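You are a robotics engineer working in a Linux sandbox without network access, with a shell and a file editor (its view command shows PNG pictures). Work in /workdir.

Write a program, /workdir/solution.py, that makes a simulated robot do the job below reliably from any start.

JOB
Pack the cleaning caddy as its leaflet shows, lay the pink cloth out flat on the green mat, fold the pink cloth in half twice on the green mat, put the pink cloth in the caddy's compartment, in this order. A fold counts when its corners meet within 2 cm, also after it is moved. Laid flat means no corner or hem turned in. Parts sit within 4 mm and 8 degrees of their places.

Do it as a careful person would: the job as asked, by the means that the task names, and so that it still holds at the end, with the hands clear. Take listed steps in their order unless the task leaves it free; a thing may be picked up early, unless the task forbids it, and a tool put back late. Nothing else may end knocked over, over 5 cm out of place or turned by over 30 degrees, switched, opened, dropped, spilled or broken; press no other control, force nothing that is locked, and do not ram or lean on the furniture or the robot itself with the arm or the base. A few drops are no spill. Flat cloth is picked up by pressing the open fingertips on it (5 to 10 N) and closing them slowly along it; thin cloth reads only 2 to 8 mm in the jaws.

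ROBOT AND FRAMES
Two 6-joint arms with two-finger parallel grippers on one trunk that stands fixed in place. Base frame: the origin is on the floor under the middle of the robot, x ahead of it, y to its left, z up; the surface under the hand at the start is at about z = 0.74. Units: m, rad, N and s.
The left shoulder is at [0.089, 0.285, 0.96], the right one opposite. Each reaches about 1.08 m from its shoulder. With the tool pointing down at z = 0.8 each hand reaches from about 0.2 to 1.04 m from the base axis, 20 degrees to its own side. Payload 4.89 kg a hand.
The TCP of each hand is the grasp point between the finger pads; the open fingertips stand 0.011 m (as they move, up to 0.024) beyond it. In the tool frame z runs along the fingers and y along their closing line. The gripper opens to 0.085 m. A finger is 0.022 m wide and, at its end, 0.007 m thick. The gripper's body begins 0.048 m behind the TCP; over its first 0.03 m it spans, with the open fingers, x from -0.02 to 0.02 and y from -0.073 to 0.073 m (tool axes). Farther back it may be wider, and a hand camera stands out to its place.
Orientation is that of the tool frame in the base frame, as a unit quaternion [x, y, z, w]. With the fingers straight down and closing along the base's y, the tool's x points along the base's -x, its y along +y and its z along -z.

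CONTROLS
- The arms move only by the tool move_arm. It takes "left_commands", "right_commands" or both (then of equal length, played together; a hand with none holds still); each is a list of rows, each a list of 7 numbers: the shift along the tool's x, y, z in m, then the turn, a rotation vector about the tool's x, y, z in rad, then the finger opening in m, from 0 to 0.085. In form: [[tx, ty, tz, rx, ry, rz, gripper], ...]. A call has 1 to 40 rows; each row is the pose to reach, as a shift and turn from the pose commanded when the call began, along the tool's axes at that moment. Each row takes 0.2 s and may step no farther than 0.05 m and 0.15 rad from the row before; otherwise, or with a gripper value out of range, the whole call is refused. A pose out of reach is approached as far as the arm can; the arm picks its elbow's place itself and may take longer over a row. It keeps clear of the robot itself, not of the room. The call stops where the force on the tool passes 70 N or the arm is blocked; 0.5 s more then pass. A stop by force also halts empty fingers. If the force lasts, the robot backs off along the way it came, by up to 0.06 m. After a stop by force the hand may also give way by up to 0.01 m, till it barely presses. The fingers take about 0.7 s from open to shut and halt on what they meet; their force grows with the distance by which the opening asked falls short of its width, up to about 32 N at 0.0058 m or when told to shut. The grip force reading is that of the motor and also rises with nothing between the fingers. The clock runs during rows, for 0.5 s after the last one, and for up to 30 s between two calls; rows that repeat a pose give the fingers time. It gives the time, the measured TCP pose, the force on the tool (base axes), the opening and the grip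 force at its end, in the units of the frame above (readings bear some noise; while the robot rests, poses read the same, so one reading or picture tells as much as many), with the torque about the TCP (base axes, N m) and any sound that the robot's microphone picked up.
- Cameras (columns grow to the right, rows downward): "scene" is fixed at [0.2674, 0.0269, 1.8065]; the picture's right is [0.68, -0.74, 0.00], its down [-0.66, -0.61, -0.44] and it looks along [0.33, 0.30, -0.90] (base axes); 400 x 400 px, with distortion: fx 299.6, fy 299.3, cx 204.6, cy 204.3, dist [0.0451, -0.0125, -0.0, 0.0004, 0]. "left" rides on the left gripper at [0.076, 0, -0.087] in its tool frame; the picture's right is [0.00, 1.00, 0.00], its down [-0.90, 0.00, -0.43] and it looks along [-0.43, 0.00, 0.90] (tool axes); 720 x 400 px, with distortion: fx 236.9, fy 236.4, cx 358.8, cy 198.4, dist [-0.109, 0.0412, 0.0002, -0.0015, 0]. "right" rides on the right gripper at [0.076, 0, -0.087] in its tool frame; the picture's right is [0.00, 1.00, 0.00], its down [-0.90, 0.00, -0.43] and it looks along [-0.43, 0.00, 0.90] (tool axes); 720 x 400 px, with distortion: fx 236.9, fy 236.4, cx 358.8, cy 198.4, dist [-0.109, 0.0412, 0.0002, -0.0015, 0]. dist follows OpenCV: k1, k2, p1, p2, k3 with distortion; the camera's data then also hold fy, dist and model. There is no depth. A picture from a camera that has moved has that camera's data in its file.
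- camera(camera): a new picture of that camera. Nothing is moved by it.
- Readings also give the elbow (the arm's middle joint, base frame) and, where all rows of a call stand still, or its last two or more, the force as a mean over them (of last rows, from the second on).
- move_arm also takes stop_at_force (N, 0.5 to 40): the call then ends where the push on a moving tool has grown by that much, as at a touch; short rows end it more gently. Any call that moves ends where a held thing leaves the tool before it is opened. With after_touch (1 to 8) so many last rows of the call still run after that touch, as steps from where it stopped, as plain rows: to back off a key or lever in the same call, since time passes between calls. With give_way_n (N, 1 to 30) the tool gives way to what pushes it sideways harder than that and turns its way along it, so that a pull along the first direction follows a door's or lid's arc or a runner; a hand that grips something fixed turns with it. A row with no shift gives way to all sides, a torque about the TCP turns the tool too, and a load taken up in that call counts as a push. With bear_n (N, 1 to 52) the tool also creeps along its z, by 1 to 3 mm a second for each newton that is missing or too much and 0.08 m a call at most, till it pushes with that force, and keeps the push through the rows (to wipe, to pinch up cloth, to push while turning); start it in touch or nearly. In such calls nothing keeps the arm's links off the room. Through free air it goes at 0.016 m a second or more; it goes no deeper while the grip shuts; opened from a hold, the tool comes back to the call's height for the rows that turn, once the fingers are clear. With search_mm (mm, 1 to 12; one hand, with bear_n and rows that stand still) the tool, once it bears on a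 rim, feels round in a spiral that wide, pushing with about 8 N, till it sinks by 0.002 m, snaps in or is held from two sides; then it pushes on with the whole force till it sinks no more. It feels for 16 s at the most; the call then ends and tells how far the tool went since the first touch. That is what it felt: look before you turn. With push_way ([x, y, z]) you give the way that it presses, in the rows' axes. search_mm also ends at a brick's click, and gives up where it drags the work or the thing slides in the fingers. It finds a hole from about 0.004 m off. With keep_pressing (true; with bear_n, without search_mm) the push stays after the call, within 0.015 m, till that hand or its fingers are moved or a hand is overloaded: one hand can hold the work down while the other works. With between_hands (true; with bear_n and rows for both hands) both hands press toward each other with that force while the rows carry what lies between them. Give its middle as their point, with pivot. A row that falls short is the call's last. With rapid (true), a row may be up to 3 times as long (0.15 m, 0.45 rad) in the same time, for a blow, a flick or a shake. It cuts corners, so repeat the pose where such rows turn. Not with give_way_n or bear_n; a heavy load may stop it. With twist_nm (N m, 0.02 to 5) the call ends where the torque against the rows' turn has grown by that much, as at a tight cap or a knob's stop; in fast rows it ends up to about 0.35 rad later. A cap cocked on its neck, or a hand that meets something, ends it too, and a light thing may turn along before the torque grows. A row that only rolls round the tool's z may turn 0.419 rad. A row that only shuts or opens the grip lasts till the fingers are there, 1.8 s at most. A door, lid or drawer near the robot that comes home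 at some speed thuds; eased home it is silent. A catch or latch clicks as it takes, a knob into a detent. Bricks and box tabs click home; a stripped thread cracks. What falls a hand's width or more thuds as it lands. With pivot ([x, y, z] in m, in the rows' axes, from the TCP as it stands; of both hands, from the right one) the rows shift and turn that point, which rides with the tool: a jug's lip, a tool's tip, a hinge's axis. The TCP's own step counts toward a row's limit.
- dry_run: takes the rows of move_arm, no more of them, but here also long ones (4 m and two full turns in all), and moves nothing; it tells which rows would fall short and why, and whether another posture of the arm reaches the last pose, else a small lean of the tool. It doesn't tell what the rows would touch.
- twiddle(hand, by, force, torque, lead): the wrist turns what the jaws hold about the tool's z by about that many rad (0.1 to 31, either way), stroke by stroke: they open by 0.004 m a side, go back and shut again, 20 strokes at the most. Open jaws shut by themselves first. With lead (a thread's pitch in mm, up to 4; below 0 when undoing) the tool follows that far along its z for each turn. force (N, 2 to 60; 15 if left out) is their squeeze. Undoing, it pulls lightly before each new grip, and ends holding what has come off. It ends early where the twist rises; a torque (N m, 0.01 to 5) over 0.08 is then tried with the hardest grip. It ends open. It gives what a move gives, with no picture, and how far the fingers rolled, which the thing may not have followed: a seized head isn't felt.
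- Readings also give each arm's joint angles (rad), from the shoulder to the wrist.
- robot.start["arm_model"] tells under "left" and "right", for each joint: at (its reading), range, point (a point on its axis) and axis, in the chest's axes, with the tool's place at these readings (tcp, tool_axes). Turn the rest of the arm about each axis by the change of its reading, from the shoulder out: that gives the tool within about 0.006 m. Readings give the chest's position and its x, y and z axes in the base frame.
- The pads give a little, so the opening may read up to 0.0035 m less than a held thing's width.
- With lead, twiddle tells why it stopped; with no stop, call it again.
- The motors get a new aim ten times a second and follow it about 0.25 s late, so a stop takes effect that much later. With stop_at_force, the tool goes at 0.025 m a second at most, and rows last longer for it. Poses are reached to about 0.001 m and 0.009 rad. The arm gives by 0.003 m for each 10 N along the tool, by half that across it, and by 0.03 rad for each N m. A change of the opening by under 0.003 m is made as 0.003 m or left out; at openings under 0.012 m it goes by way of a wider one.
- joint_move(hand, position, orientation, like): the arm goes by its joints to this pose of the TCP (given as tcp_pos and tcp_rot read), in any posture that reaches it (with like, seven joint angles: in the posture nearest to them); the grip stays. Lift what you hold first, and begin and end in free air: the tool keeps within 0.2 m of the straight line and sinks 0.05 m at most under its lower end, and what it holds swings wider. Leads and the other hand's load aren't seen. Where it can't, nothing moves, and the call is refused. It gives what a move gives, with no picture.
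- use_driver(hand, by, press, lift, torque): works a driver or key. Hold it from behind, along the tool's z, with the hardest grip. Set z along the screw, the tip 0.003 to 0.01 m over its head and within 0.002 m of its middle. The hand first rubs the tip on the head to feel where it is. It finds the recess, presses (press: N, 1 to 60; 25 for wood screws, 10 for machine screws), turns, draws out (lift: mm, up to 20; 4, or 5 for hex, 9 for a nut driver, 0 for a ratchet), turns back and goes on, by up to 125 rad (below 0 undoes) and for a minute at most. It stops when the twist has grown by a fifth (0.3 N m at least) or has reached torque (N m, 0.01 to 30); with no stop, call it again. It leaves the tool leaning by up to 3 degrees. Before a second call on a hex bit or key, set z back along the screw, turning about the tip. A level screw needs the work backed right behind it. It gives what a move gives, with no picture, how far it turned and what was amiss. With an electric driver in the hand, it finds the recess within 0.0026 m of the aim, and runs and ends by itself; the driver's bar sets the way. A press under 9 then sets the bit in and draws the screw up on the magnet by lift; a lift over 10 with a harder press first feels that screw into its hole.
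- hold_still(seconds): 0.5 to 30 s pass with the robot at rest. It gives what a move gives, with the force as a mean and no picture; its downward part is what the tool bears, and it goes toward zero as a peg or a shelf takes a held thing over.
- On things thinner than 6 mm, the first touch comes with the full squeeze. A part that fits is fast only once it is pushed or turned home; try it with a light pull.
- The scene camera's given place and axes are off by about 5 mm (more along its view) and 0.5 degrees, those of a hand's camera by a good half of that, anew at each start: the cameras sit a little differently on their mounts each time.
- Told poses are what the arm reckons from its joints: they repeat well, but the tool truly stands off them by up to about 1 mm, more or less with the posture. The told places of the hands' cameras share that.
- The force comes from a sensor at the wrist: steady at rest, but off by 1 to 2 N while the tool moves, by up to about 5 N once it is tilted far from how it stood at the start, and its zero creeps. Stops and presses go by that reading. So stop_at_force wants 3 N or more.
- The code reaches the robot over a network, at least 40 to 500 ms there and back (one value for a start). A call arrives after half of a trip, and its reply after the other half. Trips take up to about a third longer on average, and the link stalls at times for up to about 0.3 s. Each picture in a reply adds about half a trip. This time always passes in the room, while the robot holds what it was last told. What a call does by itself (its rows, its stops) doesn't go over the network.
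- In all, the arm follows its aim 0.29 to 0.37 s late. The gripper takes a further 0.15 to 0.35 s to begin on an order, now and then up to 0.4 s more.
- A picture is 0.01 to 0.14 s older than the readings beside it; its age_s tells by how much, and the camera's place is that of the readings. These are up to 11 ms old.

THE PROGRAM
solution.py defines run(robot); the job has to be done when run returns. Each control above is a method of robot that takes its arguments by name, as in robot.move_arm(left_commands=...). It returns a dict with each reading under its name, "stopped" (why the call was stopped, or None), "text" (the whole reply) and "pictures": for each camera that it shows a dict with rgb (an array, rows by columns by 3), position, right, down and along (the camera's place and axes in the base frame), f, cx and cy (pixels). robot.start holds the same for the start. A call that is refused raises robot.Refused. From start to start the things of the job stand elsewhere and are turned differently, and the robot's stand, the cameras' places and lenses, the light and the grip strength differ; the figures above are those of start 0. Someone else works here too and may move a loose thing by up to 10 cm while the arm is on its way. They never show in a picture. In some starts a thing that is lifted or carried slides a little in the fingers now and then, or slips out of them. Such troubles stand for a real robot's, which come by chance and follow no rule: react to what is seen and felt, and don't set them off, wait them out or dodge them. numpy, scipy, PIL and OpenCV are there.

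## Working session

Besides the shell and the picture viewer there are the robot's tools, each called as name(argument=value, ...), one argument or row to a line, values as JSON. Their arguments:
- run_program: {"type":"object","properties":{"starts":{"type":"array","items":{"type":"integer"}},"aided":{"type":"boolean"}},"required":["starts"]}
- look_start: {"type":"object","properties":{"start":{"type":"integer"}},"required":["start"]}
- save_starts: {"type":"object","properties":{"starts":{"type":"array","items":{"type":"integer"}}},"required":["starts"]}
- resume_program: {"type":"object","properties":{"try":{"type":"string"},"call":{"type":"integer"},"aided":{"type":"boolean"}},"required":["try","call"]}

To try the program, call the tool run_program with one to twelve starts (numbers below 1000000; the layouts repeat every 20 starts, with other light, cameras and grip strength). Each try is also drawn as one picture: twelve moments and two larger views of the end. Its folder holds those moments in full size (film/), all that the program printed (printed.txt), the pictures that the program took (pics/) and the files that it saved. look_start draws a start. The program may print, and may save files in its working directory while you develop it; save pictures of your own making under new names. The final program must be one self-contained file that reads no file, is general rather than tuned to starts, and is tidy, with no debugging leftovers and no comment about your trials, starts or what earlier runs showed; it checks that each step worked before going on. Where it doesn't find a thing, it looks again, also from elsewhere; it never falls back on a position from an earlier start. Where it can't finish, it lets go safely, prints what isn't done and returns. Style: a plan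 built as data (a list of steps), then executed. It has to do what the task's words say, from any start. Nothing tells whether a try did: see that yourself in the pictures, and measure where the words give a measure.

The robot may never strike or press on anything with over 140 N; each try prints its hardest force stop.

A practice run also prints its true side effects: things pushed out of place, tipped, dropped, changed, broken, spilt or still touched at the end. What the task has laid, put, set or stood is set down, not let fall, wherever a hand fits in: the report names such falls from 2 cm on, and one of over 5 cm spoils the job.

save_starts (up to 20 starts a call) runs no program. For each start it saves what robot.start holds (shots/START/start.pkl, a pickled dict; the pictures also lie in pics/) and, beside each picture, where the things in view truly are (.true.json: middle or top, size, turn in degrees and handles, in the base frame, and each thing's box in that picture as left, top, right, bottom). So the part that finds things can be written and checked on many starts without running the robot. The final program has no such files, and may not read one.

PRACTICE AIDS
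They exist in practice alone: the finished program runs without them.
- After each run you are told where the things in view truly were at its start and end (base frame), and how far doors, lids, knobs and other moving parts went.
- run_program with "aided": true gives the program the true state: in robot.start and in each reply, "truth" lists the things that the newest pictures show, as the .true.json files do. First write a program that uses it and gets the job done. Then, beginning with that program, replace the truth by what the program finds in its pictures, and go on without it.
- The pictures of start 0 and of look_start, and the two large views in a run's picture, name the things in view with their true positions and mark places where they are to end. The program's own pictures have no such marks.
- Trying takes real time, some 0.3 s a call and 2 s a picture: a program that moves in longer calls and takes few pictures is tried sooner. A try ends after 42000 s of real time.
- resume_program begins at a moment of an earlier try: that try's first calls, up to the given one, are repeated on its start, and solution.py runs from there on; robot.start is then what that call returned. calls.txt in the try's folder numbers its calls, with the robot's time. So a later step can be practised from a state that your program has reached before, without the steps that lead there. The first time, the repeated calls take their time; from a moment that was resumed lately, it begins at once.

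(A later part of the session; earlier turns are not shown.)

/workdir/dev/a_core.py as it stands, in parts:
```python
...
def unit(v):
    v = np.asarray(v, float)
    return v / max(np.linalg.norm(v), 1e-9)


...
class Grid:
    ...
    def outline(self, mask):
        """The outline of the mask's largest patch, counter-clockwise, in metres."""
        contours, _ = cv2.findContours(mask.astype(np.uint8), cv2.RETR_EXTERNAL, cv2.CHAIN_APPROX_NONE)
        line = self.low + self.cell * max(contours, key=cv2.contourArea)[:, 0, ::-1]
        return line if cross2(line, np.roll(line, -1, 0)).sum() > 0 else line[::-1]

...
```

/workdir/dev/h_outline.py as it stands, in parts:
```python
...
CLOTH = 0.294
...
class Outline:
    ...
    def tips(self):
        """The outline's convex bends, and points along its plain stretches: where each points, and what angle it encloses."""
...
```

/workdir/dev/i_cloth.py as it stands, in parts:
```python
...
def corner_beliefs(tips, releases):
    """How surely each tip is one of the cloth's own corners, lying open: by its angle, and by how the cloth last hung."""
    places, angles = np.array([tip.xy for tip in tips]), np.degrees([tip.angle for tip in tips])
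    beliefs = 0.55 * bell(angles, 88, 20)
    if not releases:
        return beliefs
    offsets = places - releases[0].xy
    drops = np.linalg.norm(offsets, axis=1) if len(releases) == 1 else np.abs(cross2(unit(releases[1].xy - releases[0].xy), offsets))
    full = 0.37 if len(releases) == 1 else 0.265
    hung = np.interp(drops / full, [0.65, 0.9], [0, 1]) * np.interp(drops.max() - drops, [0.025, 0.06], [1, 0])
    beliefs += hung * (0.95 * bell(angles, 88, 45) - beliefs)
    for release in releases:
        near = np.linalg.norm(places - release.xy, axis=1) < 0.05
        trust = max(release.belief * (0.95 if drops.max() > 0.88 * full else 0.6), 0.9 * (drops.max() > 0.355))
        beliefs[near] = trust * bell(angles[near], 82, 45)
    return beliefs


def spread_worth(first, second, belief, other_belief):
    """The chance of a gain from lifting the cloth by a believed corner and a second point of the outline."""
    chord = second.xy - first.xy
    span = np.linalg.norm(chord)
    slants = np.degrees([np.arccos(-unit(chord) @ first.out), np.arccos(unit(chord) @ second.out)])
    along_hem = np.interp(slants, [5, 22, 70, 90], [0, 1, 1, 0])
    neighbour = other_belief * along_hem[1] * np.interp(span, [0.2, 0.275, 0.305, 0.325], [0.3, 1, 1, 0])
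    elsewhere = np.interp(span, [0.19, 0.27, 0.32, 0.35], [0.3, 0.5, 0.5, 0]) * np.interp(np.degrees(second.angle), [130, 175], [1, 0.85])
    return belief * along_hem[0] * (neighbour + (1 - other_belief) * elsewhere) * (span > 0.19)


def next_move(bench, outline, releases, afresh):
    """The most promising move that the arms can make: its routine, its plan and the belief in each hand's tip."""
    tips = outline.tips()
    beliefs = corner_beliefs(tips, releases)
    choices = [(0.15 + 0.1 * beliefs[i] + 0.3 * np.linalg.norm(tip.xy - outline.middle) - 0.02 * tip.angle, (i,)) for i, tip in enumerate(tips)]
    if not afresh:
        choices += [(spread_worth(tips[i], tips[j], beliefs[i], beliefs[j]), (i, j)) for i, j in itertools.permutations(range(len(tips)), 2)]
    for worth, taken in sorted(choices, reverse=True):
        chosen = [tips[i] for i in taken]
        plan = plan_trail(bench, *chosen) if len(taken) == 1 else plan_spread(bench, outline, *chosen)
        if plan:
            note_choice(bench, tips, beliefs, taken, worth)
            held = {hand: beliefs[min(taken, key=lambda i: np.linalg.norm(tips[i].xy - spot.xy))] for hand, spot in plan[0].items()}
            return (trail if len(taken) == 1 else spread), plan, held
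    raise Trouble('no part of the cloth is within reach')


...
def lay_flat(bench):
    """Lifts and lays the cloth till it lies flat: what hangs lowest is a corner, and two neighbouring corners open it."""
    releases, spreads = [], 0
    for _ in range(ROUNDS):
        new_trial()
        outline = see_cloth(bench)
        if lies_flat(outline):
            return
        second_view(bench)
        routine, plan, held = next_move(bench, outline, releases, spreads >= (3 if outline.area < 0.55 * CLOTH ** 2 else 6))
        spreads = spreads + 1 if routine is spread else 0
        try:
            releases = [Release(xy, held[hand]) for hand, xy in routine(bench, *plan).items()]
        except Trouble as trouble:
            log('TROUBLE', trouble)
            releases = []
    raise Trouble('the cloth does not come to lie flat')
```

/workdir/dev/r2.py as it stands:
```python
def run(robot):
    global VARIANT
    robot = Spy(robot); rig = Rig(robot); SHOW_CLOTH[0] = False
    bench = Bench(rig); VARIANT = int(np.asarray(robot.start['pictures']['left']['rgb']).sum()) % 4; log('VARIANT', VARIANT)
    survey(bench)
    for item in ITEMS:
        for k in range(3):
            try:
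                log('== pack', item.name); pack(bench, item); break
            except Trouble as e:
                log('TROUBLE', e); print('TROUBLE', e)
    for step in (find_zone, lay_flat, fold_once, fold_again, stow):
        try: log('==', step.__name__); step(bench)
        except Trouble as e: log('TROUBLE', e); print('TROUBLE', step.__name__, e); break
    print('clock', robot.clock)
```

View /workdir/my/a.png

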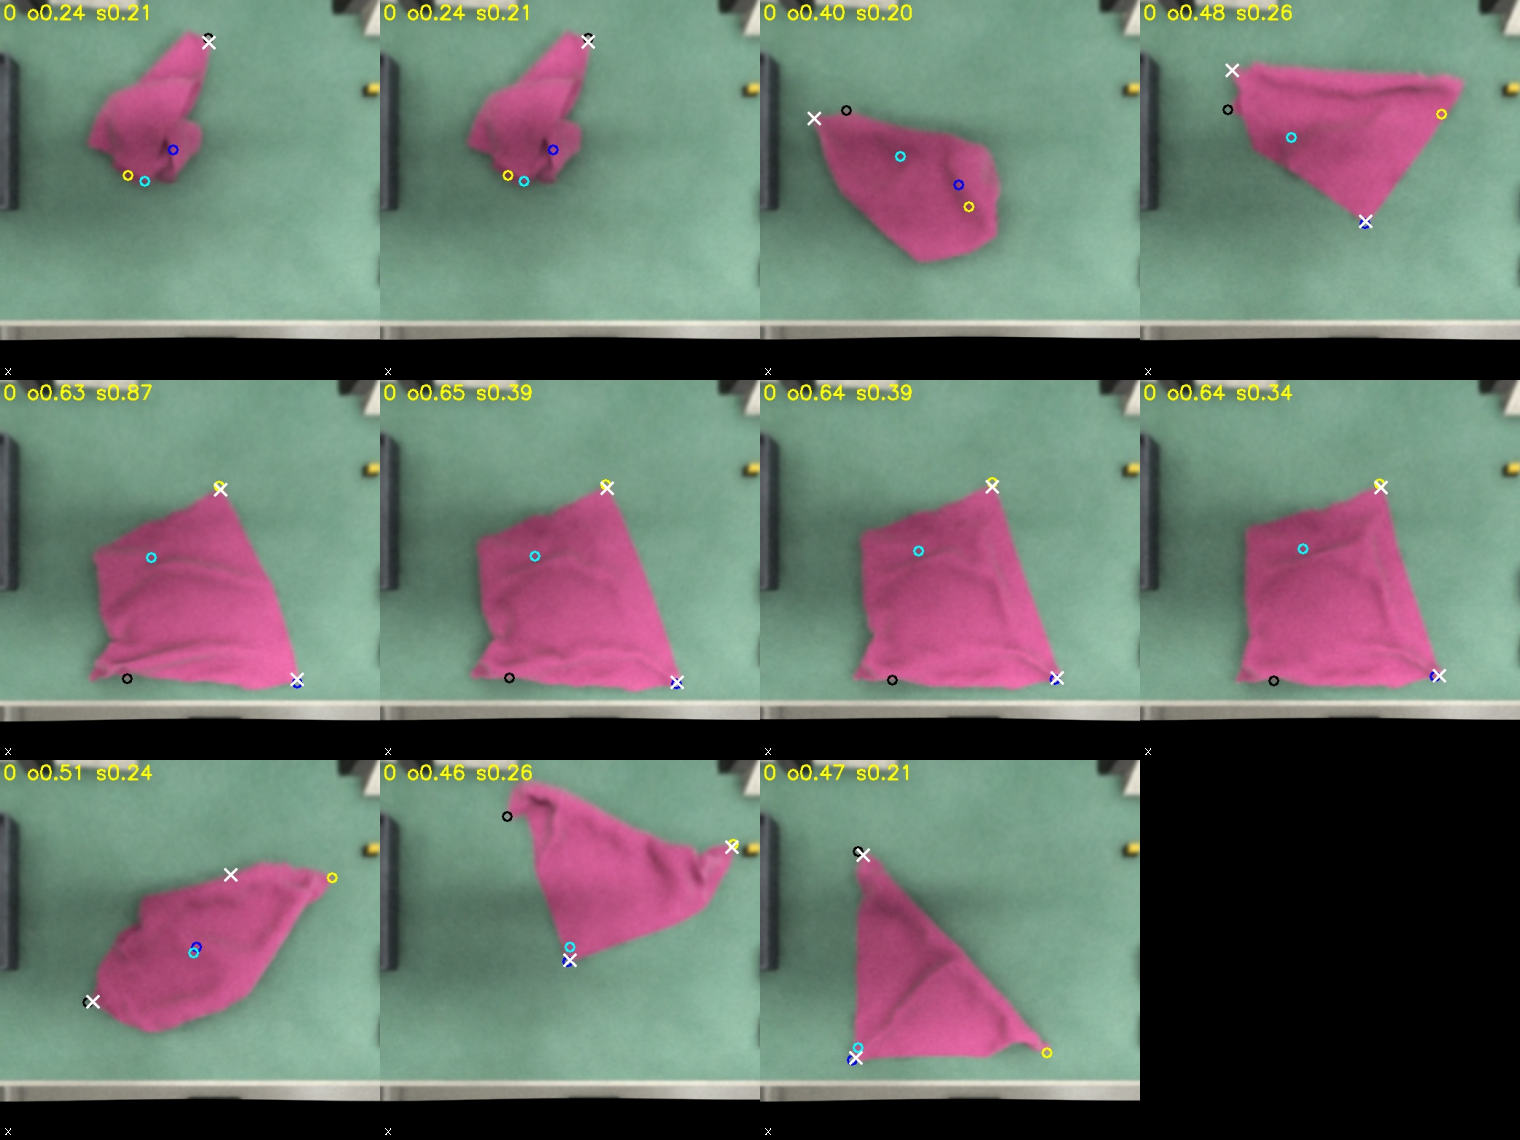

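```bash
cd /workdir/dev; python3 - <<'E'
s=open('i_cloth.py').read()
s=s.replace("0.9 * (drops.max() > 0.355))","0.9 * (drops.max() > 0.335))")
s=s.replace("def spread_worth(first, second, belief, other_belief):","def spread_worth(outline, first, second, belief, other_belief):")
s=s.replace("""    slants = np.degrees([np.arccos(-unit(chord) @ first.out), np.arccos(unit(chord) @ second.out)])
    along_hem = np.interp(slants, [5, 22, 70, 90], [0, 1, 1, 0])
""","""    longest = max(outline.line - first.xy, key=np.linalg.norm) if span > 0.19 else chord
    diagonal = unit(longest) if np.linalg.norm(longest) > 0.34 else -first.out
    slants = np.degrees(np.arccos(np.clip([unit(chord) @ diagonal, unit(chord) @ second.out], -1, 1)))
    along_hem = np.interp(slants, [5, 20, 70, 90], [0, 1, 1, 0])
""")
s=s.replace("longest = max(outline.line - first.xy, key=np.linalg.norm) if span > 0.19 else chord","longest = outline.line[np.argmax(np.linalg.norm(outline.line - first.xy, axis=1))] - first.xy")
s=s.replace("""    choices = [(0.15 + 0.1 * beliefs[i] + 0.3 * np.linalg.norm(tip.xy - outline.middle) - 0.02 * tip.angle, (i,)) for i, tip in enumerate(tips)]
""","""    anchor = releases[0].xy if len(releases) == 1 else outline.middle
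    remoteness = np.array([np.linalg.norm(tip.xy - anchor) for tip in tips])
    choices = [(0.2 + 0.1 * beliefs[i] - 0.4 * (remoteness.max() - remoteness[i]) - 0.02 * tip.angle, (i,)) for i, tip in enumerate(tips)]
""")
s=s.replace("spread_worth(tips[i], tips[j], beliefs[i], beliefs[j])","spread_worth(outline, tips[i], tips[j], beliefs[i], beliefs[j])")
s=s.replace("""        routine, plan, held = next_move(bench, outline, releases, spreads >= (3 if outline.area < 0.55 * CLOTH ** 2 else 6))
""","""        doubled = len(releases) == 2 and np.linalg.norm(releases[0].xy - releases[1].xy) > 0.34 and outline.area < 0.55 * CLOTH ** 2
        routine, plan, held = next_move(bench, outline, releases, doubled or spreads >= (3 if outline.area < 0.55 * CLOTH ** 2 else 6))
""")
open('i_cloth.py','w').write(s)
E
python3 t15.py; grep CHOICE /tmp/log.txt; cd ..; dev/mk.sh h_outline.py i_cloth.py j_fold.py z_debug.py r2.py
```

```text
0 trail {'left': np.float64(0.5458761833135805)} 0.4
1 trail {'left': np.float64(0.5453034924289075)} 0.4
2 trail {'right': np.float64(0.2877470978828108)} 0.4
3 spread {'left': np.float64(0.11290821181196041), 'right': np.float64(0.5052132624713096)} 0.3
4 spread {'left': np.float64(0.947939660140138), 'right': np.float64(0.829374257037783)} 0.7
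5 spread {'left': np.float64(0.5339744241301295), 'right': np.float64(0.4467335764006999)} 0.7
6 spread {'left': np.float64(0.5398102970435164), 'right': np.float64(0.43931816055369033)} 0.4
7 spread {'left': np.float64(0.5133875160225113), 'right': np.float64(0.35260797617507145)} 0.4
8 spread {'left': np.float64(0.07058946667715651), 'right': np.float64(0.8060321852842909)} 0.5
9 spread {'left': np.float64(0.5302086376057576), 'right': np.float64(0.040643760098892624)} 0.5
10 spread {'left': np.float64(0.021888096529898968), 'right': np.float64(0.41744320949266067)} 0.4
   CHOICE (6,) 0.22 128/0.01/33mm 132/0.00/32mm 134/0.00/45mm *89/0.55/4mm 99/0.41/28mm 95/0.48/74mm 140/0.00/6mm
   CHOICE (5,) 0.22 128/0.01/33mm 122/0.03/34mm 136/0.00/45mm *89/0.55/4mm 100/0.38/29mm 95/0.47/76mm 141/0.00/6mm
   CHOICE (2,) 0.19 *121/0.29/53mm 130/0.01/62mm 76/0.33/46mm 131/0.00/100mm
   CHOICE (0, 21) 0.26 *94/0.51/2mm 71/0.28/51mm *93/0.11/54mm 139/0.02/6mm 136/0.00/53mm
   CHOICE (13, 2) 0.87 *89/0.83/4mm *90/0.95/2mm 106/0.24/76mm 46/0.15/49mm
   CHOICE (13, 2) 0.39 *78/0.45/2mm *91/0.53/2mm 104/0.27/78mm 58/0.06/50mm
   CHOICE (13, 2) 0.39 *78/0.44/3mm *85/0.54/2mm 102/0.33/79mm 67/0.19/51mm
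   CHOICE (12, 2) 0.34 *74/0.35/5mm *82/0.51/3mm 102/0.32/79mm 71/0.28/49mm
   CHOICE (12, 22) 0.4 *67/0.81/0mm *116/0.07/99mm 113/0.68/2mm
   CHOICE (29, 10) 0.26 *55/0.04/1mm 101/0.36/47mm 103/0.30/4mm *91/0.53/3mm
   CHOICE (32, 22) 0.21 24/0.00/4mm *52/0.02/3mm *77/0.42/5mm
```

run_program(
  starts=[200,201,202,203,204,205,206,207,208,209,210,211],
  aided=true,
)

```text
start 200: the program ran to its end; ended at 468 s after 195 calls; force stops 0; side effects: none; picture: runs/021_start200/film.png
truly, at the start (base frame, m): alcohol bottle middle [0.468, 0.598, 0.789], turned -179.0 degrees; contact cleaner can middle [0.588, 0.187, 0.792], turned 20.0 degrees; swab tube middle [0.496, 0.525, 0.785], turned 4.0 degrees; flux pen middle [0.533, 0.389, 0.799], turned -90.0 degrees; grease pot middle [0.545, 0.267, 0.765], turned 113.0 degrees; solder tube middle [0.561, 0.494, 0.783], turned -114.0 degrees; pink cloth middle [0.78, 0.014, 0.76], its own corners [[0.758, -0.008, 0.741], [0.719, 0.051, 0.759], [0.707, 0.01, 0.761], [0.876, -0.089, 0.741]], 24% lying open; green mat top [0.798, -0.012, 0.74], turned 90.0 degrees; caddy's compartment top [0.71, 0.373, 0.745], turned 90.0 degrees; cleaning caddy middle [0.71, 0.435, 0.755], turned -90.0 degrees; direction contact pad middle [0.523, -0.25, 0.75], turned -90.0 degrees; menu key middle [0.773, -0.215, 0.747], turned -90.0 degrees; direction key middle [0.713, -0.265, 0.747], turned -90.0 degrees; front shell middle [0.613, -0.315, 0.752], turned -90.0 degrees; button contact pad middle [0.523, -0.325, 0.75], turned -90.0 degrees
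truly, at the end (base frame, m): alcohol bottle middle [0.775, 0.565, 0.794], turned -179.0 degrees; contact cleaner can middle [0.775, 0.507, 0.797], turned 20.0 degrees; swab tube middle [0.71, 0.566, 0.79], turned 5.0 degrees; flux pen middle [0.71, 0.508, 0.804], turned -90.0 degrees; grease pot middle [0.643, 0.565, 0.77], turned 113.0 degrees; solder tube middle [0.643, 0.507, 0.788], turned -113.0 degrees; pink cloth middle [0.668, -0.009, 0.748], its own corners [[0.651, 0.181, 0.741], [0.623, 0.024, 0.741], [0.731, -0.181, 0.741], [0.607, 0.028, 0.741]], 42% lying open; green mat top [0.798, -0.012, 0.74], turned 90.0 degrees; caddy's compartment top [0.71, 0.373, 0.745], turned 90.0 degrees; menu key middle [0.773, -0.215, 0.747], turned -90.0 degrees; direction key middle [0.713, -0.265, 0.747], turned -90.0 degrees; menu key middle [0.773, -0.265, 0.747], turned -90.0 degrees; front shell middle [0.613, -0.315, 0.752], turned -90.0 degrees; direction contact pad middle [0.523, -0.25, 0.75], turned -90.0 degrees; button contact pad middle [0.523, -0.325, 0.75], turned -90.0 degrees; menu contact pad middle [0.523, -0.395, 0.75], turned -90.0 degrees
TROUBLE lay_flat the cloth does not come to lie flat
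clock 468.3

start 201: the program ran to its end; ended at 512 s after 210 calls; force stops 0; side effects: none; picture: runs/021_start201/film.png
truly, at the start (base frame, m): alcohol bottle middle [0.556, 0.574, 0.789], turned -53.0 degrees; contact cleaner can middle [0.526, 0.287, 0.792], turned 127.0 degrees; swab tube middle [0.489, 0.531, 0.785], turned -112.0 degrees; flux pen middle [0.533, 0.389, 0.799], turned -90.0 degrees; grease pot middle [0.519, 0.069, 0.765], turned -143.0 degrees; solder tube middle [0.729, 0.187, 0.783], turned 54.0 degrees; pink cloth middle [0.771, -0.018, 0.759], its own corners [[0.732, -0.047, 0.741], [0.704, 0.018, 0.761], [0.694, -0.006, 0.764], [0.894, -0.104, 0.754]], 24% lying open; green mat top [0.798, -0.012, 0.74], turned 90.0 degrees; caddy's compartment top [0.71, 0.373, 0.745], turned 90.0 degrees; direction contact pad middle [0.523, -0.25, 0.75], turned -90.0 degrees; direction key middle [0.713, -0.265, 0.747], turned -90.0 degrees; menu key middle [0.773, -0.215, 0.747], turned -90.0 degrees; front shell middle [0.613, -0.315, 0.752], turned -90.0 degrees; button contact pad middle [0.523, -0.325, 0.75], turned -90.0 degrees; menu key middle [0.773, -0.265, 0.747], turned -90.0 degrees
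truly, at the end (base frame, m): alcohol bottle middle [0.776, 0.564, 0.794], turned -53.0 degrees; contact cleaner can middle [0.775, 0.508, 0.797], turned 127.0 degrees; swab tube middle [0.71, 0.565, 0.79], turned -110.0 degrees; flux pen middle [0.71, 0.506, 0.804], turned -92.0 degrees; grease pot middle [0.644, 0.564, 0.77], turned -141.0 degrees; solder tube middle [0.742, 0.07, 0.751], turned -12.0 degrees; pink cloth middle [0.661, 0.097, 0.752], its own corners [[0.568, 0.009, 0.753], [0.69, -0.043, 0.746], [0.676, 0.114, 0.745], [0.721, 0.186, 0.741]], 36% lying open; green mat top [0.798, -0.012, 0.74], turned 90.0 degrees; caddy's compartment top [0.71, 0.373, 0.745], turned 90.0 degrees; cleaning caddy middle [0.71, 0.435, 0.755], turned -90.0 degrees; direction contact pad middle [0.523, -0.25, 0.75], turned -90.0 degrees; leaflet middle [1.022, 0.357, 0.873], turned -90.0 degrees; button contact pad middle [0.523, -0.325, 0.75], turned -90.0 degrees; menu contact pad middle [0.523, -0.395, 0.75], turned -90.0 degrees; front shell middle [0.613, -0.315, 0.752], turned -90.0 degrees; direction key middle [0.713, -0.265, 0.747], turned -90.0 degrees
TROUBLE stopped in row 7 (left hand): the held thing left the tool; the commanded pose is now the measured one
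TROUBLE the solder tube is not to be seen
TROUBLE the solder tube is not to be seen
TROUBLE lay_flat the cloth does not come to lie flat
clock 511.8

start 202: the program ran to its end; ended at 489 s after 191 calls; force stops 0; side effects: none; picture: runs/021_start202/film.png
truly, at the start (base frame, m): alcohol bottle middle [0.548, 0.44, 0.789], turned -34.0 degrees; contact cleaner can middle [0.542, 0.143, 0.792], turned -163.0 degrees; swab tube middle [0.501, 0.555, 0.785], turned -142.0 degrees; flux pen middle [0.533, 0.389, 0.799], turned -90.0 degrees; grease pot middle [0.53, 0.285, 0.765], turned -97.0 degrees; solder tube middle [0.477, 0.499, 0.783], turned 143.0 degrees; pink cloth middle [0.769, 0.061, 0.759], its own corners [[0.75, 0.043, 0.741], [0.699, 0.087, 0.757], [0.684, 0.059, 0.756], [0.891, -0.023, 0.742]], 24% lying open; green mat top [0.798, -0.012, 0.74], turned 90.0 degrees; caddy's compartment top [0.71, 0.373, 0.745], turned 90.0 degrees; cleaning caddy middle [0.71, 0.435, 0.755], turned -90.0 degrees; direction contact pad middle [0.523, -0.25, 0.75], turned -90.0 degrees; menu key middle [0.773, -0.215, 0.747], turned -90.0 degrees; direction key middle [0.713, -0.265, 0.747], turned -90.0 degrees; front shell middle [0.613, -0.315, 0.752], turned -90.0 degrees; button contact pad middle [0.523, -0.325, 0.75], turned -90.0 degrees; menu key middle [0.773, -0.265, 0.747], turned -90.0 degrees
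truly, at the end (base frame, m): alcohol bottle middle [0.776, 0.566, 0.794], turned -84.0 degrees; contact cleaner can middle [0.776, 0.507, 0.797], turned -163.0 degrees; swab tube middle [0.71, 0.565, 0.79], turned -144.0 degrees; flux pen middle [0.711, 0.507, 0.804], turned -90.0 degrees; grease pot middle [0.645, 0.565, 0.77], turned -97.0 degrees; solder tube middle [0.644, 0.507, 0.788], turned 138.0 degrees; pink cloth middle [0.663, 0.006, 0.756], its own corners [[0.592, -0.064, 0.741], [0.568, 0.159, 0.741], [0.607, 0.053, 0.757], [0.724, -0.16, 0.741]], 41% lying open; green mat top [0.798, -0.012, 0.74], turned 90.0 degrees; caddy's compartment top [0.71, 0.373, 0.745], turned 90.0 degrees; menu key middle [0.773, -0.215, 0.747], turned -90.0 degrees; direction key middle [0.713, -0.265, 0.747], turned -90.0 degrees; menu key middle [0.773, -0.265, 0.747], turned -90.0 degrees; front shell middle [0.613, -0.315, 0.752], turned -90.0 degrees; direction contact pad middle [0.523, -0.25, 0.75], turned -90.0 degrees; button contact pad middle [0.523, -0.325, 0.75], turned -90.0 degrees; menu contact pad middle [0.523, -0.395, 0.75], turned -90.0 degrees
TROUBLE lay_flat the cloth does not come to lie flat
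clock 488.4

start 203: the program ran to its end; ended at 517 s after 212 calls; force stops 0; side effects: none; picture: runs/021_start203/film.png
truly, at the start (base frame, m): alcohol bottle middle [0.509, 0.174, 0.789], turned -70.0 degrees; contact cleaner can middle [0.55, 0.06, 0.792], turned -107.0 degrees; swab tube middle [0.492, 0.515, 0.785], turned 155.0 degrees; flux pen middle [0.483, 0.339, 0.799], turned -90.0 degrees; grease pot middle [0.446, 0.113, 0.765], turned -7.0 degrees; solder tube middle [0.448, 0.266, 0.783], turned -85.0 degrees; pink cloth middle [0.635, -0.038, 0.762], its own corners [[0.591, -0.067, 0.741], [0.586, 0.031, 0.758], [0.577, 0.021, 0.761], [0.727, -0.13, 0.741]], 23% lying open; green mat top [0.748, -0.062, 0.74], turned 90.0 degrees; caddy's compartment top [0.66, 0.323, 0.745], turned 90.0 degrees; menu key middle [0.723, -0.265, 0.747], turned -90.0 degrees; direction key middle [0.663, -0.315, 0.747], turned -90.0 degrees; menu key middle [0.723, -0.315, 0.747], turned -90.0 degrees; direction contact pad middle [0.473, -0.3, 0.75], turned -90.0 degrees; cleaning caddy middle [0.66, 0.385, 0.755], turned -90.0 degrees; front shell middle [0.563, -0.365, 0.752], turned -90.0 degrees; button contact pad middle [0.473, -0.375, 0.75], turned -90.0 degrees
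truly, at the end (base frame, m): alcohol bottle middle [0.726, 0.514, 0.794], turned -71.0 degrees; contact cleaner can middle [0.726, 0.456, 0.797], turned -108.0 degrees; swab tube middle [0.66, 0.514, 0.79], turned 155.0 degrees; flux pen middle [0.66, 0.457, 0.804], turned -90.0 degrees; grease pot middle [0.595, 0.515, 0.77], turned -7.0 degrees; solder tube middle [0.594, 0.456, 0.788], turned -85.0 degrees; pink cloth middle [0.615, -0.113, 0.759], its own corners [[0.561, -0.129, 0.746], [0.578, -0.087, 0.746], [0.543, -0.185, 0.745], [0.656, -0.05, 0.778]], 20% lying open; green mat top [0.748, -0.062, 0.74], turned 90.0 degrees; caddy's compartment top [0.66, 0.323, 0.745], turned 90.0 degrees; menu key middle [0.723, -0.265, 0.747], turned -90.0 degrees; direction key middle [0.663, -0.315, 0.747], turned -90.0 degrees; direction contact pad middle [0.473, -0.3, 0.75], turned -90.0 degrees; menu key middle [0.723, -0.315, 0.747], turned -90.0 degrees; front shell middle [0.563, -0.365, 0.752], turned -90.0 degrees; button contact pad middle [0.473, -0.375, 0.75], turned -90.0 degrees; cleaning caddy middle [0.66, 0.385, 0.755], turned -90.0 degrees
TROUBLE lay_flat the cloth does not come to lie flat
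clock 517.2

start 204: the program ran to its end; ended at 619 s after 294 calls; force stops 0; side effects: none; picture: runs/021_start204/film.png
truly, at the start (base frame, m): alcohol bottle middle [0.559, 0.608, 0.789], turned 175.0 degrees; contact cleaner can middle [0.557, 0.214, 0.792], turned 102.0 degrees; swab tube middle [0.552, 0.507, 0.785], turned -143.0 degrees; flux pen middle [0.533, 0.439, 0.799], turned -90.0 degrees; grease pot middle [0.47, 0.279, 0.765], turned -25.0 degrees; solder tube middle [0.494, 0.394, 0.783], turned 7.0 degrees; pink cloth middle [0.723, 0.134, 0.76], its own corners [[0.692, 0.104, 0.741], [0.652, 0.162, 0.764], [0.644, 0.14, 0.766], [0.844, 0.056, 0.741]], 24% lying open; green mat top [0.798, 0.038, 0.74], turned 90.0 degrees; caddy's compartment top [0.71, 0.423, 0.745], turned 90.0 degrees; cleaning caddy middle [0.71, 0.485, 0.755], turned -90.0 degrees; direction contact pad middle [0.523, -0.2, 0.75], turned -90.0 degrees; direction key middle [0.713, -0.215, 0.747], turned -90.0 degrees; menu key middle [0.773, -0.165, 0.747], turned -90.0 degrees; front shell middle [0.613, -0.265, 0.752], turned -90.0 degrees; button contact pad middle [0.523, -0.275, 0.75], turned -90.0 degrees; menu key middle [0.773, -0.215, 0.747], turned -90.0 degrees
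truly, at the end (base frame, m): alcohol bottle middle [0.777, 0.616, 0.794], turned 175.0 degrees; contact cleaner can middle [0.777, 0.557, 0.797], turned 102.0 degrees; swab tube middle [0.552, 0.507, 0.785], turned -143.0 degrees; flux pen middle [0.711, 0.557, 0.804], turned -89.0 degrees; grease pot middle [0.644, 0.616, 0.77], turned -25.0 degrees; solder tube middle [0.645, 0.557, 0.788], turned 7.0 degrees; pink cloth middle [0.662, 0.072, 0.743], its own corners [[0.543, -0.091, 0.746], [0.781, -0.01, 0.749], [0.789, 0.231, 0.741], [0.507, 0.195, 0.741]], 85% lying open; green mat top [0.798, 0.038, 0.74], turned 90.0 degrees; caddy's compartment top [0.71, 0.423, 0.745], turned 90.0 degrees; direction contact pad middle [0.523, -0.2, 0.75], turned -90.0 degrees; button contact pad middle [0.523, -0.275, 0.75], turned -90.0 degrees; menu contact pad middle [0.523, -0.345, 0.75], turned -90.0 degrees; front shell middle [0.613, -0.265, 0.752], turned -90.0 degrees; pad circuit board middle [0.523, -0.48, 0.753], turned -90.0 degrees; direction key middle [0.713, -0.215, 0.747], turned -90.0 degrees; back shell middle [0.613, -0.47, 0.748], turned -90.0 degrees
TROUBLE could not get the fingers round the swab tube
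TROUBLE could not get the fingers round the swab tube
TROUBLE could not get the fingers round the swab tube
TROUBLE lay_flat the cloth does not come to lie flat
clock 618.4

start 205: the program ran to its end; ended at 450 s after 184 calls; force stops 0; side effects: none; picture: runs/021_start205/film.png
truly, at the start (base frame, m): alcohol bottle middle [0.596, 0.582, 0.789], turned -135.0 degrees; contact cleaner can middle [0.659, 0.295, 0.792], turned 60.0 degrees; swab tube middle [0.63, 0.692, 0.785], turned -57.0 degrees; flux pen middle [0.633, 0.489, 0.799], turned -90.0 degrees; grease pot middle [0.62, 0.424, 0.765], turned 30.0 degrees; solder tube middle [0.588, 0.354, 0.783], turned 53.0 degrees; pink cloth middle [0.833, 0.085, 0.76], its own corners [[0.816, 0.044, 0.741], [0.757, 0.123, 0.751], [0.798, 0.139, 0.789], [0.967, 0.054, 0.741]], 23% lying open; green mat top [0.898, 0.088, 0.74], turned 90.0 degrees; caddy's compartment top [0.81, 0.473, 0.745], turned 90.0 degrees; direction contact pad middle [0.623, -0.15, 0.75], turned -90.0 degrees; cleaning caddy middle [0.81, 0.535, 0.755], turned -90.0 degrees; button contact pad middle [0.623, -0.225, 0.75], turned -90.0 degrees; front shell middle [0.713, -0.215, 0.752], turned -90.0 degrees
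truly, at the end (base frame, m): alcohol bottle middle [0.875, 0.666, 0.794], turned -134.0 degrees; contact cleaner can middle [0.875, 0.607, 0.797], turned 59.0 degrees; swab tube middle [0.809, 0.665, 0.79], turned -56.0 degrees; flux pen middle [0.809, 0.608, 0.804], turned -90.0 degrees; grease pot middle [0.744, 0.666, 0.77], turned 30.0 degrees; solder tube middle [0.744, 0.607, 0.788], turned 53.0 degrees; pink cloth middle [0.742, 0.099, 0.75], its own corners [[0.814, -0.081, 0.749], [0.763, 0.099, 0.741], [0.581, 0.23, 0.741], [0.713, 0.124, 0.741]], 38% lying open; green mat top [0.898, 0.088, 0.74], turned 90.0 degrees; caddy's compartment top [0.81, 0.473, 0.745], turned 90.0 degrees; menu key middle [0.873, -0.115, 0.747], turned -90.0 degrees; direction key middle [0.813, -0.165, 0.747], turned -90.0 degrees; menu key middle [0.873, -0.165, 0.747], turned -90.0 degrees; front shell middle [0.713, -0.215, 0.752], turned -90.0 degrees; direction contact pad middle [0.623, -0.15, 0.75], turned -90.0 degrees; button contact pad middle [0.623, -0.225, 0.75], turned -90.0 degrees; leaflet middle [1.047, -0.315, 0.873], turned -90.0 degrees
TROUBLE lay_flat the cloth does not come to lie flat
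clock 449.4

start 206: the program ran to its end; ended at 519 s after 214 calls; force stops 0; side effects: none; picture: runs/021_start206/film.png
truly, at the start (base frame, m): alcohol bottle middle [0.592, 0.543, 0.789], turned 175.0 degrees; contact cleaner can middle [0.684, 0.223, 0.792], turned -151.0 degrees; swab tube middle [0.647, 0.367, 0.785], turned 5.0 degrees; flux pen middle [0.633, 0.439, 0.799], turned -90.0 degrees; grease pot middle [0.771, 0.264, 0.765], turned -105.0 degrees; solder tube middle [0.666, 0.584, 0.783], turned -147.0 degrees; pink cloth middle [0.885, 0.076, 0.759], its own corners [[0.848, 0.04, 0.741], [0.807, 0.097, 0.768], [0.824, 0.052, 0.787], [1.012, 0.019, 0.742]], 23% lying open; green mat top [0.898, 0.038, 0.74], turned 90.0 degrees; caddy's compartment top [0.81, 0.423, 0.745], turned 90.0 degrees; direction contact pad middle [0.623, -0.2, 0.75], turned -90.0 degrees; cleaning caddy middle [0.81, 0.485, 0.755], turned -90.0 degrees; button contact pad middle [0.623, -0.275, 0.75], turned -90.0 degrees; front shell middle [0.713, -0.265, 0.752], turned -90.0 degrees; menu contact pad middle [0.623, -0.345, 0.75], turned -90.0 degrees; direction key middle [0.813, -0.215, 0.747], turned -90.0 degrees; menu key middle [0.873, -0.165, 0.747], turned -90.0 degrees
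truly, at the end (base frame, m): alcohol bottle middle [0.875, 0.614, 0.794], turned 175.0 degrees; contact cleaner can middle [0.875, 0.556, 0.797], turned -151.0 degrees; swab tube middle [0.809, 0.614, 0.79], turned 5.0 degrees; flux pen middle [0.809, 0.557, 0.804], turned -90.0 degrees; grease pot middle [0.743, 0.615, 0.77], turned -105.0 degrees; solder tube middle [0.743, 0.557, 0.788], turned -147.0 degrees; pink cloth middle [0.717, 0.012, 0.756], its own corners [[0.732, -0.048, 0.754], [0.716, -0.039, 0.756], [0.642, 0.067, 0.741], [0.739, -0.072, 0.751]], 24% lying open; green mat top [0.898, 0.038, 0.74], turned 90.0 degrees; caddy's compartment top [0.81, 0.423, 0.745], turned 90.0 degrees; menu key middle [0.873, -0.165, 0.747], turned -90.0 degrees; direction contact pad middle [0.623, -0.2, 0.75], turned -90.0 degrees; direction key middle [0.813, -0.215, 0.747], turned -90.0 degrees; menu key middle [0.873, -0.215, 0.747], turned -90.0 degrees; front shell middle [0.713, -0.265, 0.752], turned -90.0 degrees; button contact pad middle [0.623, -0.275, 0.75], turned -90.0 degrees; menu contact pad middle [0.623, -0.345, 0.75], turned -90.0 degrees
TROUBLE lay_flat the cloth does not come to lie flat
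clock 519.1

start 207: the program ran to its end; ended at 515 s after 204 calls; force stops 0; side effects: none; picture: runs/021_start207/film.png
truly, at the start (base frame, m): alcohol bottle middle [0.602, 0.647, 0.789], turned 172.0 degrees; contact cleaner can middle [0.536, 0.36, 0.792], turned -118.0 degrees; swab tube middle [0.522, 0.45, 0.785], turned 53.0 degrees; flux pen middle [0.583, 0.439, 0.799], turned -90.0 degrees; grease pot middle [0.773, 0.217, 0.765], turned -49.0 degrees; solder tube middle [0.549, 0.534, 0.783], turned -107.0 degrees; pink cloth middle [0.816, 0.102, 0.758], its own corners [[0.789, 0.066, 0.741], [0.746, 0.118, 0.758], [0.727, 0.102, 0.757], [0.958, 0.046, 0.749]], 24% lying open; green mat top [0.848, 0.038, 0.74], turned 90.0 degrees; caddy's compartment top [0.76, 0.423, 0.745], turned 90.0 degrees; direction contact pad middle [0.573, -0.2, 0.75], turned -90.0 degrees; cleaning caddy middle [0.76, 0.485, 0.755], turned -90.0 degrees; button contact pad middle [0.573, -0.275, 0.75], turned -90.0 degrees; front shell middle [0.663, -0.265, 0.752], turned -90.0 degrees; direction key middle [0.763, -0.215, 0.747], turned -90.0 degrees; menu contact pad middle [0.573, -0.345, 0.75], turned -90.0 degrees; menu key middle [0.823, -0.165, 0.747], turned -90.0 degrees
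truly, at the end (base frame, m): alcohol bottle middle [0.827, 0.616, 0.794], turned 171.0 degrees; contact cleaner can middle [0.826, 0.557, 0.797], turned -118.0 degrees; swab tube middle [0.759, 0.616, 0.79], turned 52.0 degrees; flux pen middle [0.76, 0.556, 0.804], turned -90.0 degrees; grease pot middle [0.694, 0.615, 0.77], turned -48.0 degrees; solder tube middle [0.693, 0.557, 0.788], turned -106.0 degrees; pink cloth middle [0.732, 0.137, 0.753], its own corners [[0.69, 0.0, 0.748], [0.695, 0.147, 0.742], [0.725, 0.249, 0.741], [0.709, 0.08, 0.75]], 29% lying open; green mat top [0.848, 0.038, 0.74], turned 90.0 degrees; caddy's compartment top [0.76, 0.423, 0.745], turned 90.0 degrees; leaflet middle [1.029, 0.417, 0.873], turned -83.0 degrees; cleaning caddy middle [0.76, 0.485, 0.755], turned -90.0 degrees; direction contact pad middle [0.573, -0.2, 0.75], turned -90.0 degrees; button contact pad middle [0.573, -0.275, 0.75], turned -90.0 degrees; menu contact pad middle [0.573, -0.345, 0.75], turned -90.0 degrees; front shell middle [0.663, -0.265, 0.752], turned -90.0 degrees; pad circuit board middle [0.573, -0.48, 0.753], turned -90.0 degrees
TROUBLE lay_flat the cloth does not come to lie flat
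clock 514.5

start 208: the program ran to its end; ended at 54 s after 19 calls; force stops 0; side effects: none; picture: runs/021_start208/film.png
truly, at the start (base frame, m): alcohol bottle middle [0.616, 0.55, 0.789], turned -111.0 degrees; contact cleaner can middle [0.581, 0.486, 0.792], turned -78.0 degrees; swab tube middle [0.553, 0.601, 0.785], turned 54.0 degrees; flux pen middle [0.583, 0.439, 0.799], turned -90.0 degrees; grease pot middle [0.593, 0.316, 0.765], turned 77.0 degrees; solder tube middle [0.572, 0.384, 0.783], turned -136.0 degrees; pink cloth middle [0.782, 0.135, 0.761], its own corners [[0.77, 0.103, 0.741], [0.706, 0.165, 0.767], [0.747, 0.08, 0.788], [0.889, 0.091, 0.743]], 22% lying open; green mat top [0.848, 0.038, 0.74], turned 90.0 degrees; caddy's compartment top [0.76, 0.423, 0.745], turned 90.0 degrees; direction contact pad middle [0.573, -0.2, 0.75], turned -90.0 degrees; button contact pad middle [0.573, -0.275, 0.75], turned -90.0 degrees; cleaning caddy middle [0.76, 0.485, 0.755], turned -90.0 degrees; front shell middle [0.663, -0.265, 0.752], turned -90.0 degrees; direction key middle [0.763, -0.215, 0.747], turned -90.0 degrees; menu key middle [0.823, -0.165, 0.747], turned -90.0 degrees; menu contact pad middle [0.573, -0.345, 0.75], turned -90.0 degrees
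truly, at the end (base frame, m): alcohol bottle middle [0.616, 0.55, 0.789], turned -111.0 degrees; contact cleaner can middle [0.581, 0.486, 0.792], turned -78.0 degrees; swab tube middle [0.553, 0.601, 0.785], turned 54.0 degrees; flux pen middle [0.583, 0.439, 0.799], turned -90.0 degrees; grease pot middle [0.593, 0.316, 0.765], turned 77.0 degrees; solder tube middle [0.572, 0.384, 0.783], turned -136.0 degrees; pink cloth middle [0.782, 0.135, 0.761], its own corners [[0.77, 0.103, 0.741], [0.706, 0.165, 0.767], [0.747, 0.08, 0.788], [0.889, 0.091, 0.743]], 22% lying open; green mat top [0.848, 0.038, 0.74], turned 90.0 degrees; caddy's compartment top [0.76, 0.423, 0.745], turned 90.0 degrees; direction contact pad middle [0.573, -0.2, 0.75], turned -90.0 degrees; button contact pad middle [0.573, -0.275, 0.75], turned -90.0 degrees; menu contact pad middle [0.573, -0.345, 0.75], turned -90.0 degrees; front shell middle [0.663, -0.265, 0.752], turned -90.0 degrees; leaflet middle [0.983, 0.441, 0.873], turned -90.0 degrees; pad circuit board middle [0.573, -0.48, 0.753], turned -90.0 degrees; direction key middle [0.763, -0.215, 0.747], turned -90.0 degrees
TROUBLE no room to grip the alcohol bottle
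TROUBLE no room to grip the alcohol bottle
TROUBLE no room to grip the alcohol bottle
TROUBLE no room to grip the contact cleaner can
TROUBLE no room to grip the contact cleaner can
TROUBLE no room to grip the contact cleaner can
TROUBLE no room to grip the swab tube
TROUBLE no room to grip the swab tube
TROUBLE no room to grip the swab tube
TROUBLE no room to grip the flux pen
TROUBLE no room to grip the flux pen
TROUBLE no room to grip the flux pen
TROUBLE no room to grip the grease pot
TROUBLE no room to grip the grease pot
TROUBLE no room to grip the grease pot
TROUBLE no room to grip the solder tube
TROUBLE no room to grip the solder tube
TROUBLE no room to grip the solder tube
TROUBLE lay_flat no part of the cloth is within reach
clock 53.3

start 209: the program ran to its end; ended at 467 s after 196 calls; force stops 0; side effects: none; picture: runs/021_start209/film.png
truly, at the start (base frame, m): alcohol bottle middle [0.485, 0.375, 0.789], turned -51.0 degrees; contact cleaner can middle [0.429, 0.465, 0.792], turned 169.0 degrees; swab tube middle [0.512, 0.679, 0.785], turned -27.0 degrees; flux pen middle [0.483, 0.489, 0.799], turned -90.0 degrees; grease pot middle [0.492, 0.178, 0.765], turned 18.0 degrees; solder tube middle [0.594, 0.229, 0.783], turned 138.0 degrees; pink cloth middle [0.726, 0.088, 0.758], its own corners [[0.699, 0.069, 0.741], [0.664, 0.127, 0.769], [0.653, 0.105, 0.769], [0.847, 0.0, 0.743]], 25% lying open; caddy's compartment top [0.66, 0.473, 0.745], turned 90.0 degrees; cleaning caddy middle [0.66, 0.535, 0.755], turned -90.0 degrees; direction contact pad middle [0.473, -0.15, 0.75], turned -90.0 degrees; button contact pad middle [0.473, -0.225, 0.75], turned -90.0 degrees; front shell middle [0.563, -0.215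, 0.752], turned -90.0 degrees; direction key middle [0.663, -0.165, 0.747], turned -90.0 degrees; menu key middle [0.723, -0.115, 0.747], turned -90.0 degrees
truly, at the end (base frame, m): alcohol bottle middle [0.726, 0.664, 0.794], turned -51.0 degrees; contact cleaner can middle [0.726, 0.607, 0.797], turned 169.0 degrees; swab tube middle [0.661, 0.664, 0.79], turned -26.0 degrees; flux pen middle [0.66, 0.607, 0.804], turned -89.0 degrees; grease pot middle [0.593, 0.665, 0.77], turned 19.0 degrees; solder tube middle [0.594, 0.606, 0.788], turned 138.0 degrees; pink cloth middle [0.637, 0.134, 0.746], its own corners [[0.669, 0.266, 0.751], [0.54, 0.235, 0.743], [0.516, -0.02, 0.741], [0.672, 0.008, 0.75]], 69% lying open; green mat top [0.748, 0.088, 0.74], turned 90.0 degrees; caddy's compartment top [0.66, 0.473, 0.745], turned 90.0 degrees; menu key middle [0.723, -0.115, 0.747], turned -90.0 degrees; menu key middle [0.723, -0.165, 0.747], turned -90.0 degrees; direction key middle [0.663, -0.165, 0.747], turned -90.0 degrees; front shell middle [0.563, -0.215, 0.752], turned -90.0 degrees; direction contact pad middle [0.473, -0.15, 0.75], turned -90.0 degrees; leaflet middle [0.933, 0.488, 0.873], turned -81.0 degrees; button contact pad middle [0.473, -0.225, 0.75], turned -90.0 degrees
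TROUBLE lay_flat the cloth does not come to lie flat
clock 467.2

start 210: the program ran to its end; ended at 467 s after 202 calls; force stops 0; side effects: none; picture: runs/021_start210/film.png
truly, at the start (base frame, m): alcohol bottle middle [0.438, 0.141, 0.789], turned -151.0 degrees; contact cleaner can middle [0.526, 0.054, 0.792], turned -63.0 degrees; swab tube middle [0.403, 0.429, 0.785], turned -97.0 degrees; flux pen middle [0.433, 0.339, 0.799], turned -90.0 degrees; grease pot middle [0.535, 0.124, 0.765], turned 60.0 degrees; solder tube middle [0.39, 0.257, 0.783], turned -163.0 degrees; pink cloth middle [0.604, -0.081, 0.763], its own corners [[0.604, -0.112, 0.741], [0.526, -0.074, 0.749], [0.594, -0.144, 0.79], [0.744, -0.073, 0.745]], 20% lying open; green mat top [0.698, -0.062, 0.74], turned 90.0 degrees; caddy's compartment top [0.61, 0.323, 0.745], turned 90.0 degrees; cleaning caddy middle [0.61, 0.385, 0.755], turned -90.0 degrees; menu key middle [0.673, -0.265, 0.747], turned -90.0 degrees; direction key middle [0.613, -0.315, 0.747], turned -90.0 degrees; direction contact pad middle [0.423, -0.3, 0.75], turned -90.0 degrees; menu key middle [0.673, -0.315, 0.747], turned -90.0 degrees
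truly, at the end (base frame, m): alcohol bottle middle [0.676, 0.514, 0.794], turned -151.0 degrees; contact cleaner can middle [0.675, 0.457, 0.797], turned -62.0 degrees; swab tube middle [0.61, 0.515, 0.79], turned -117.0 degrees; flux pen middle [0.609, 0.457, 0.804], turned -90.0 degrees; grease pot middle [0.544, 0.516, 0.77], turned 61.0 degrees; solder tube middle [0.543, 0.457, 0.788], turned -163.0 degrees; pink cloth middle [0.469, -0.038, 0.744], its own corners [[0.514, -0.114, 0.743], [0.414, 0.142, 0.743], [0.627, 0.05, 0.741], [0.509, -0.209, 0.763]], 66% lying open; green mat top [0.698, -0.062, 0.74], turned 90.0 degrees; caddy's compartment top [0.61, 0.323, 0.745], turned 90.0 degrees; direction contact pad middle [0.423, -0.3, 0.75], turned -90.0 degrees; button contact pad middle [0.423, -0.375, 0.75], turned -90.0 degrees; front shell middle [0.513, -0.365, 0.752], turned -90.0 degrees; direction key middle [0.613, -0.315, 0.747], turned -90.0 degrees; menu contact pad middle [0.423, -0.445, 0.75], turned -90.0 degrees; menu key middle [0.673, -0.265, 0.747], turned -90.0 degrees; menu key middle [0.673, -0.315, 0.747], turned -90.0 degrees
TROUBLE lay_flat the cloth does not come to lie flat
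clock 466.7

start 211: the program ran to its end; ended at 527 s after 205 calls; force stops 0; side effects: none; picture: runs/021_start211/film.png
truly, at the start (base frame, m): alcohol bottle middle [0.492, 0.388, 0.789], turned -75.0 degrees; contact cleaner can middle [0.512, 0.208, 0.792], turned 35.0 degrees; swab tube middle [0.554, 0.534, 0.785], turned 160.0 degrees; flux pen middle [0.533, 0.339, 0.799], turned -90.0 degrees; grease pot middle [0.483, 0.542, 0.765], turned -143.0 degrees; solder tube middle [0.534, 0.463, 0.783], turned -18.0 degrees; pink cloth middle [0.699, 0.017, 0.759], its own corners [[0.676, -0.008, 0.741], [0.634, 0.041, 0.763], [0.62, 0.032, 0.764], [0.797, -0.08, 0.741]], 25% lying open; green mat top [0.798, -0.062, 0.74], turned 90.0 degrees; caddy's compartment top [0.71, 0.323, 0.745], turned 90.0 degrees; cleaning caddy middle [0.71, 0.385, 0.755], turned -90.0 degrees; direction contact pad middle [0.523, -0.3, 0.75], turned -90.0 degrees; menu key middle [0.773, -0.265, 0.747], turned -90.0 degrees; direction key middle [0.713, -0.315, 0.747], turned -90.0 degrees; front shell middle [0.613, -0.365, 0.752], turned -90.0 degrees; button contact pad middle [0.523, -0.375, 0.75], turned -90.0 degrees; menu key middle [0.773, -0.315, 0.747], turned -90.0 degrees
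truly, at the end (base frame, m): alcohol bottle middle [0.775, 0.515, 0.794], turned -55.0 degrees; contact cleaner can middle [0.775, 0.457, 0.797], turned 35.0 degrees; swab tube middle [0.71, 0.514, 0.79], turned 160.0 degrees; flux pen middle [0.71, 0.456, 0.804], turned -91.0 degrees; grease pot middle [0.645, 0.515, 0.77], turned -163.0 degrees; solder tube middle [0.644, 0.456, 0.788], turned -18.0 degrees; pink cloth middle [0.669, -0.011, 0.748], its own corners [[0.778, 0.125, 0.741], [0.548, 0.122, 0.741], [0.582, -0.151, 0.743], [0.792, -0.132, 0.741]], 69% lying open; green mat top [0.798, -0.062, 0.74], turned 90.0 degrees; caddy's compartment top [0.71, 0.323, 0.745], turned 90.0 degrees; menu key middle [0.773, -0.265, 0.747], turned -90.0 degrees; menu key middle [0.773, -0.315, 0.747], turned -90.0 degrees; direction key middle [0.713, -0.315, 0.747], turned -90.0 degrees; front shell middle [0.613, -0.365, 0.752], turned -90.0 degrees; leaflet middle [0.976, 0.31, 0.873], turned -105.0 degrees; direction contact pad middle [0.523, -0.3, 0.75], turned -90.0 degrees; button contact pad middle [0.523, -0.375, 0.75], turned -90.0 degrees
TROUBLE lay_flat the cloth does not come to lie flat
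clock 526.7
```

```bash
cd /workdir; cat > dev/snaps.py <<'E'
import sys,glob,cv2,numpy as np
# usage: snaps.py size maxcols dir...
size=int(sys.argv[1]); mc=int(sys.argv[2]); rows=[]
for d in sys.argv[3:]:
    ims=[cv2.resize(cv2.imread(f),(size,size),interpolation=cv2.INTER_AREA) for f in sorted(glob.glob(d+'/**/snap_*.jpg',recursive=True))[1:]]
    for im in ims: cv2.putText(im,d.split('/')[-1][-8:],(4,size-6),0,0.45,(255,255,255),1)
    rows+=[ims[i:i+mc] for i in range(0,len(ims),mc)]
n=max(map(len,rows))
cv2.imwrite('/workdir/my/a.png',np.vstack([np.hstack(r+[np.zeros((size,size,3),np.uint8)]*(n-len(r))) for r in rows]))
E
python3 dev/snaps.py 240 8 runs/021_start20[0-5]; cp my/a.png my/b.png; python3 dev/snaps.py 240 8 runs/021_start20[679] runs/021_start21?
```

```text
(no output)
```

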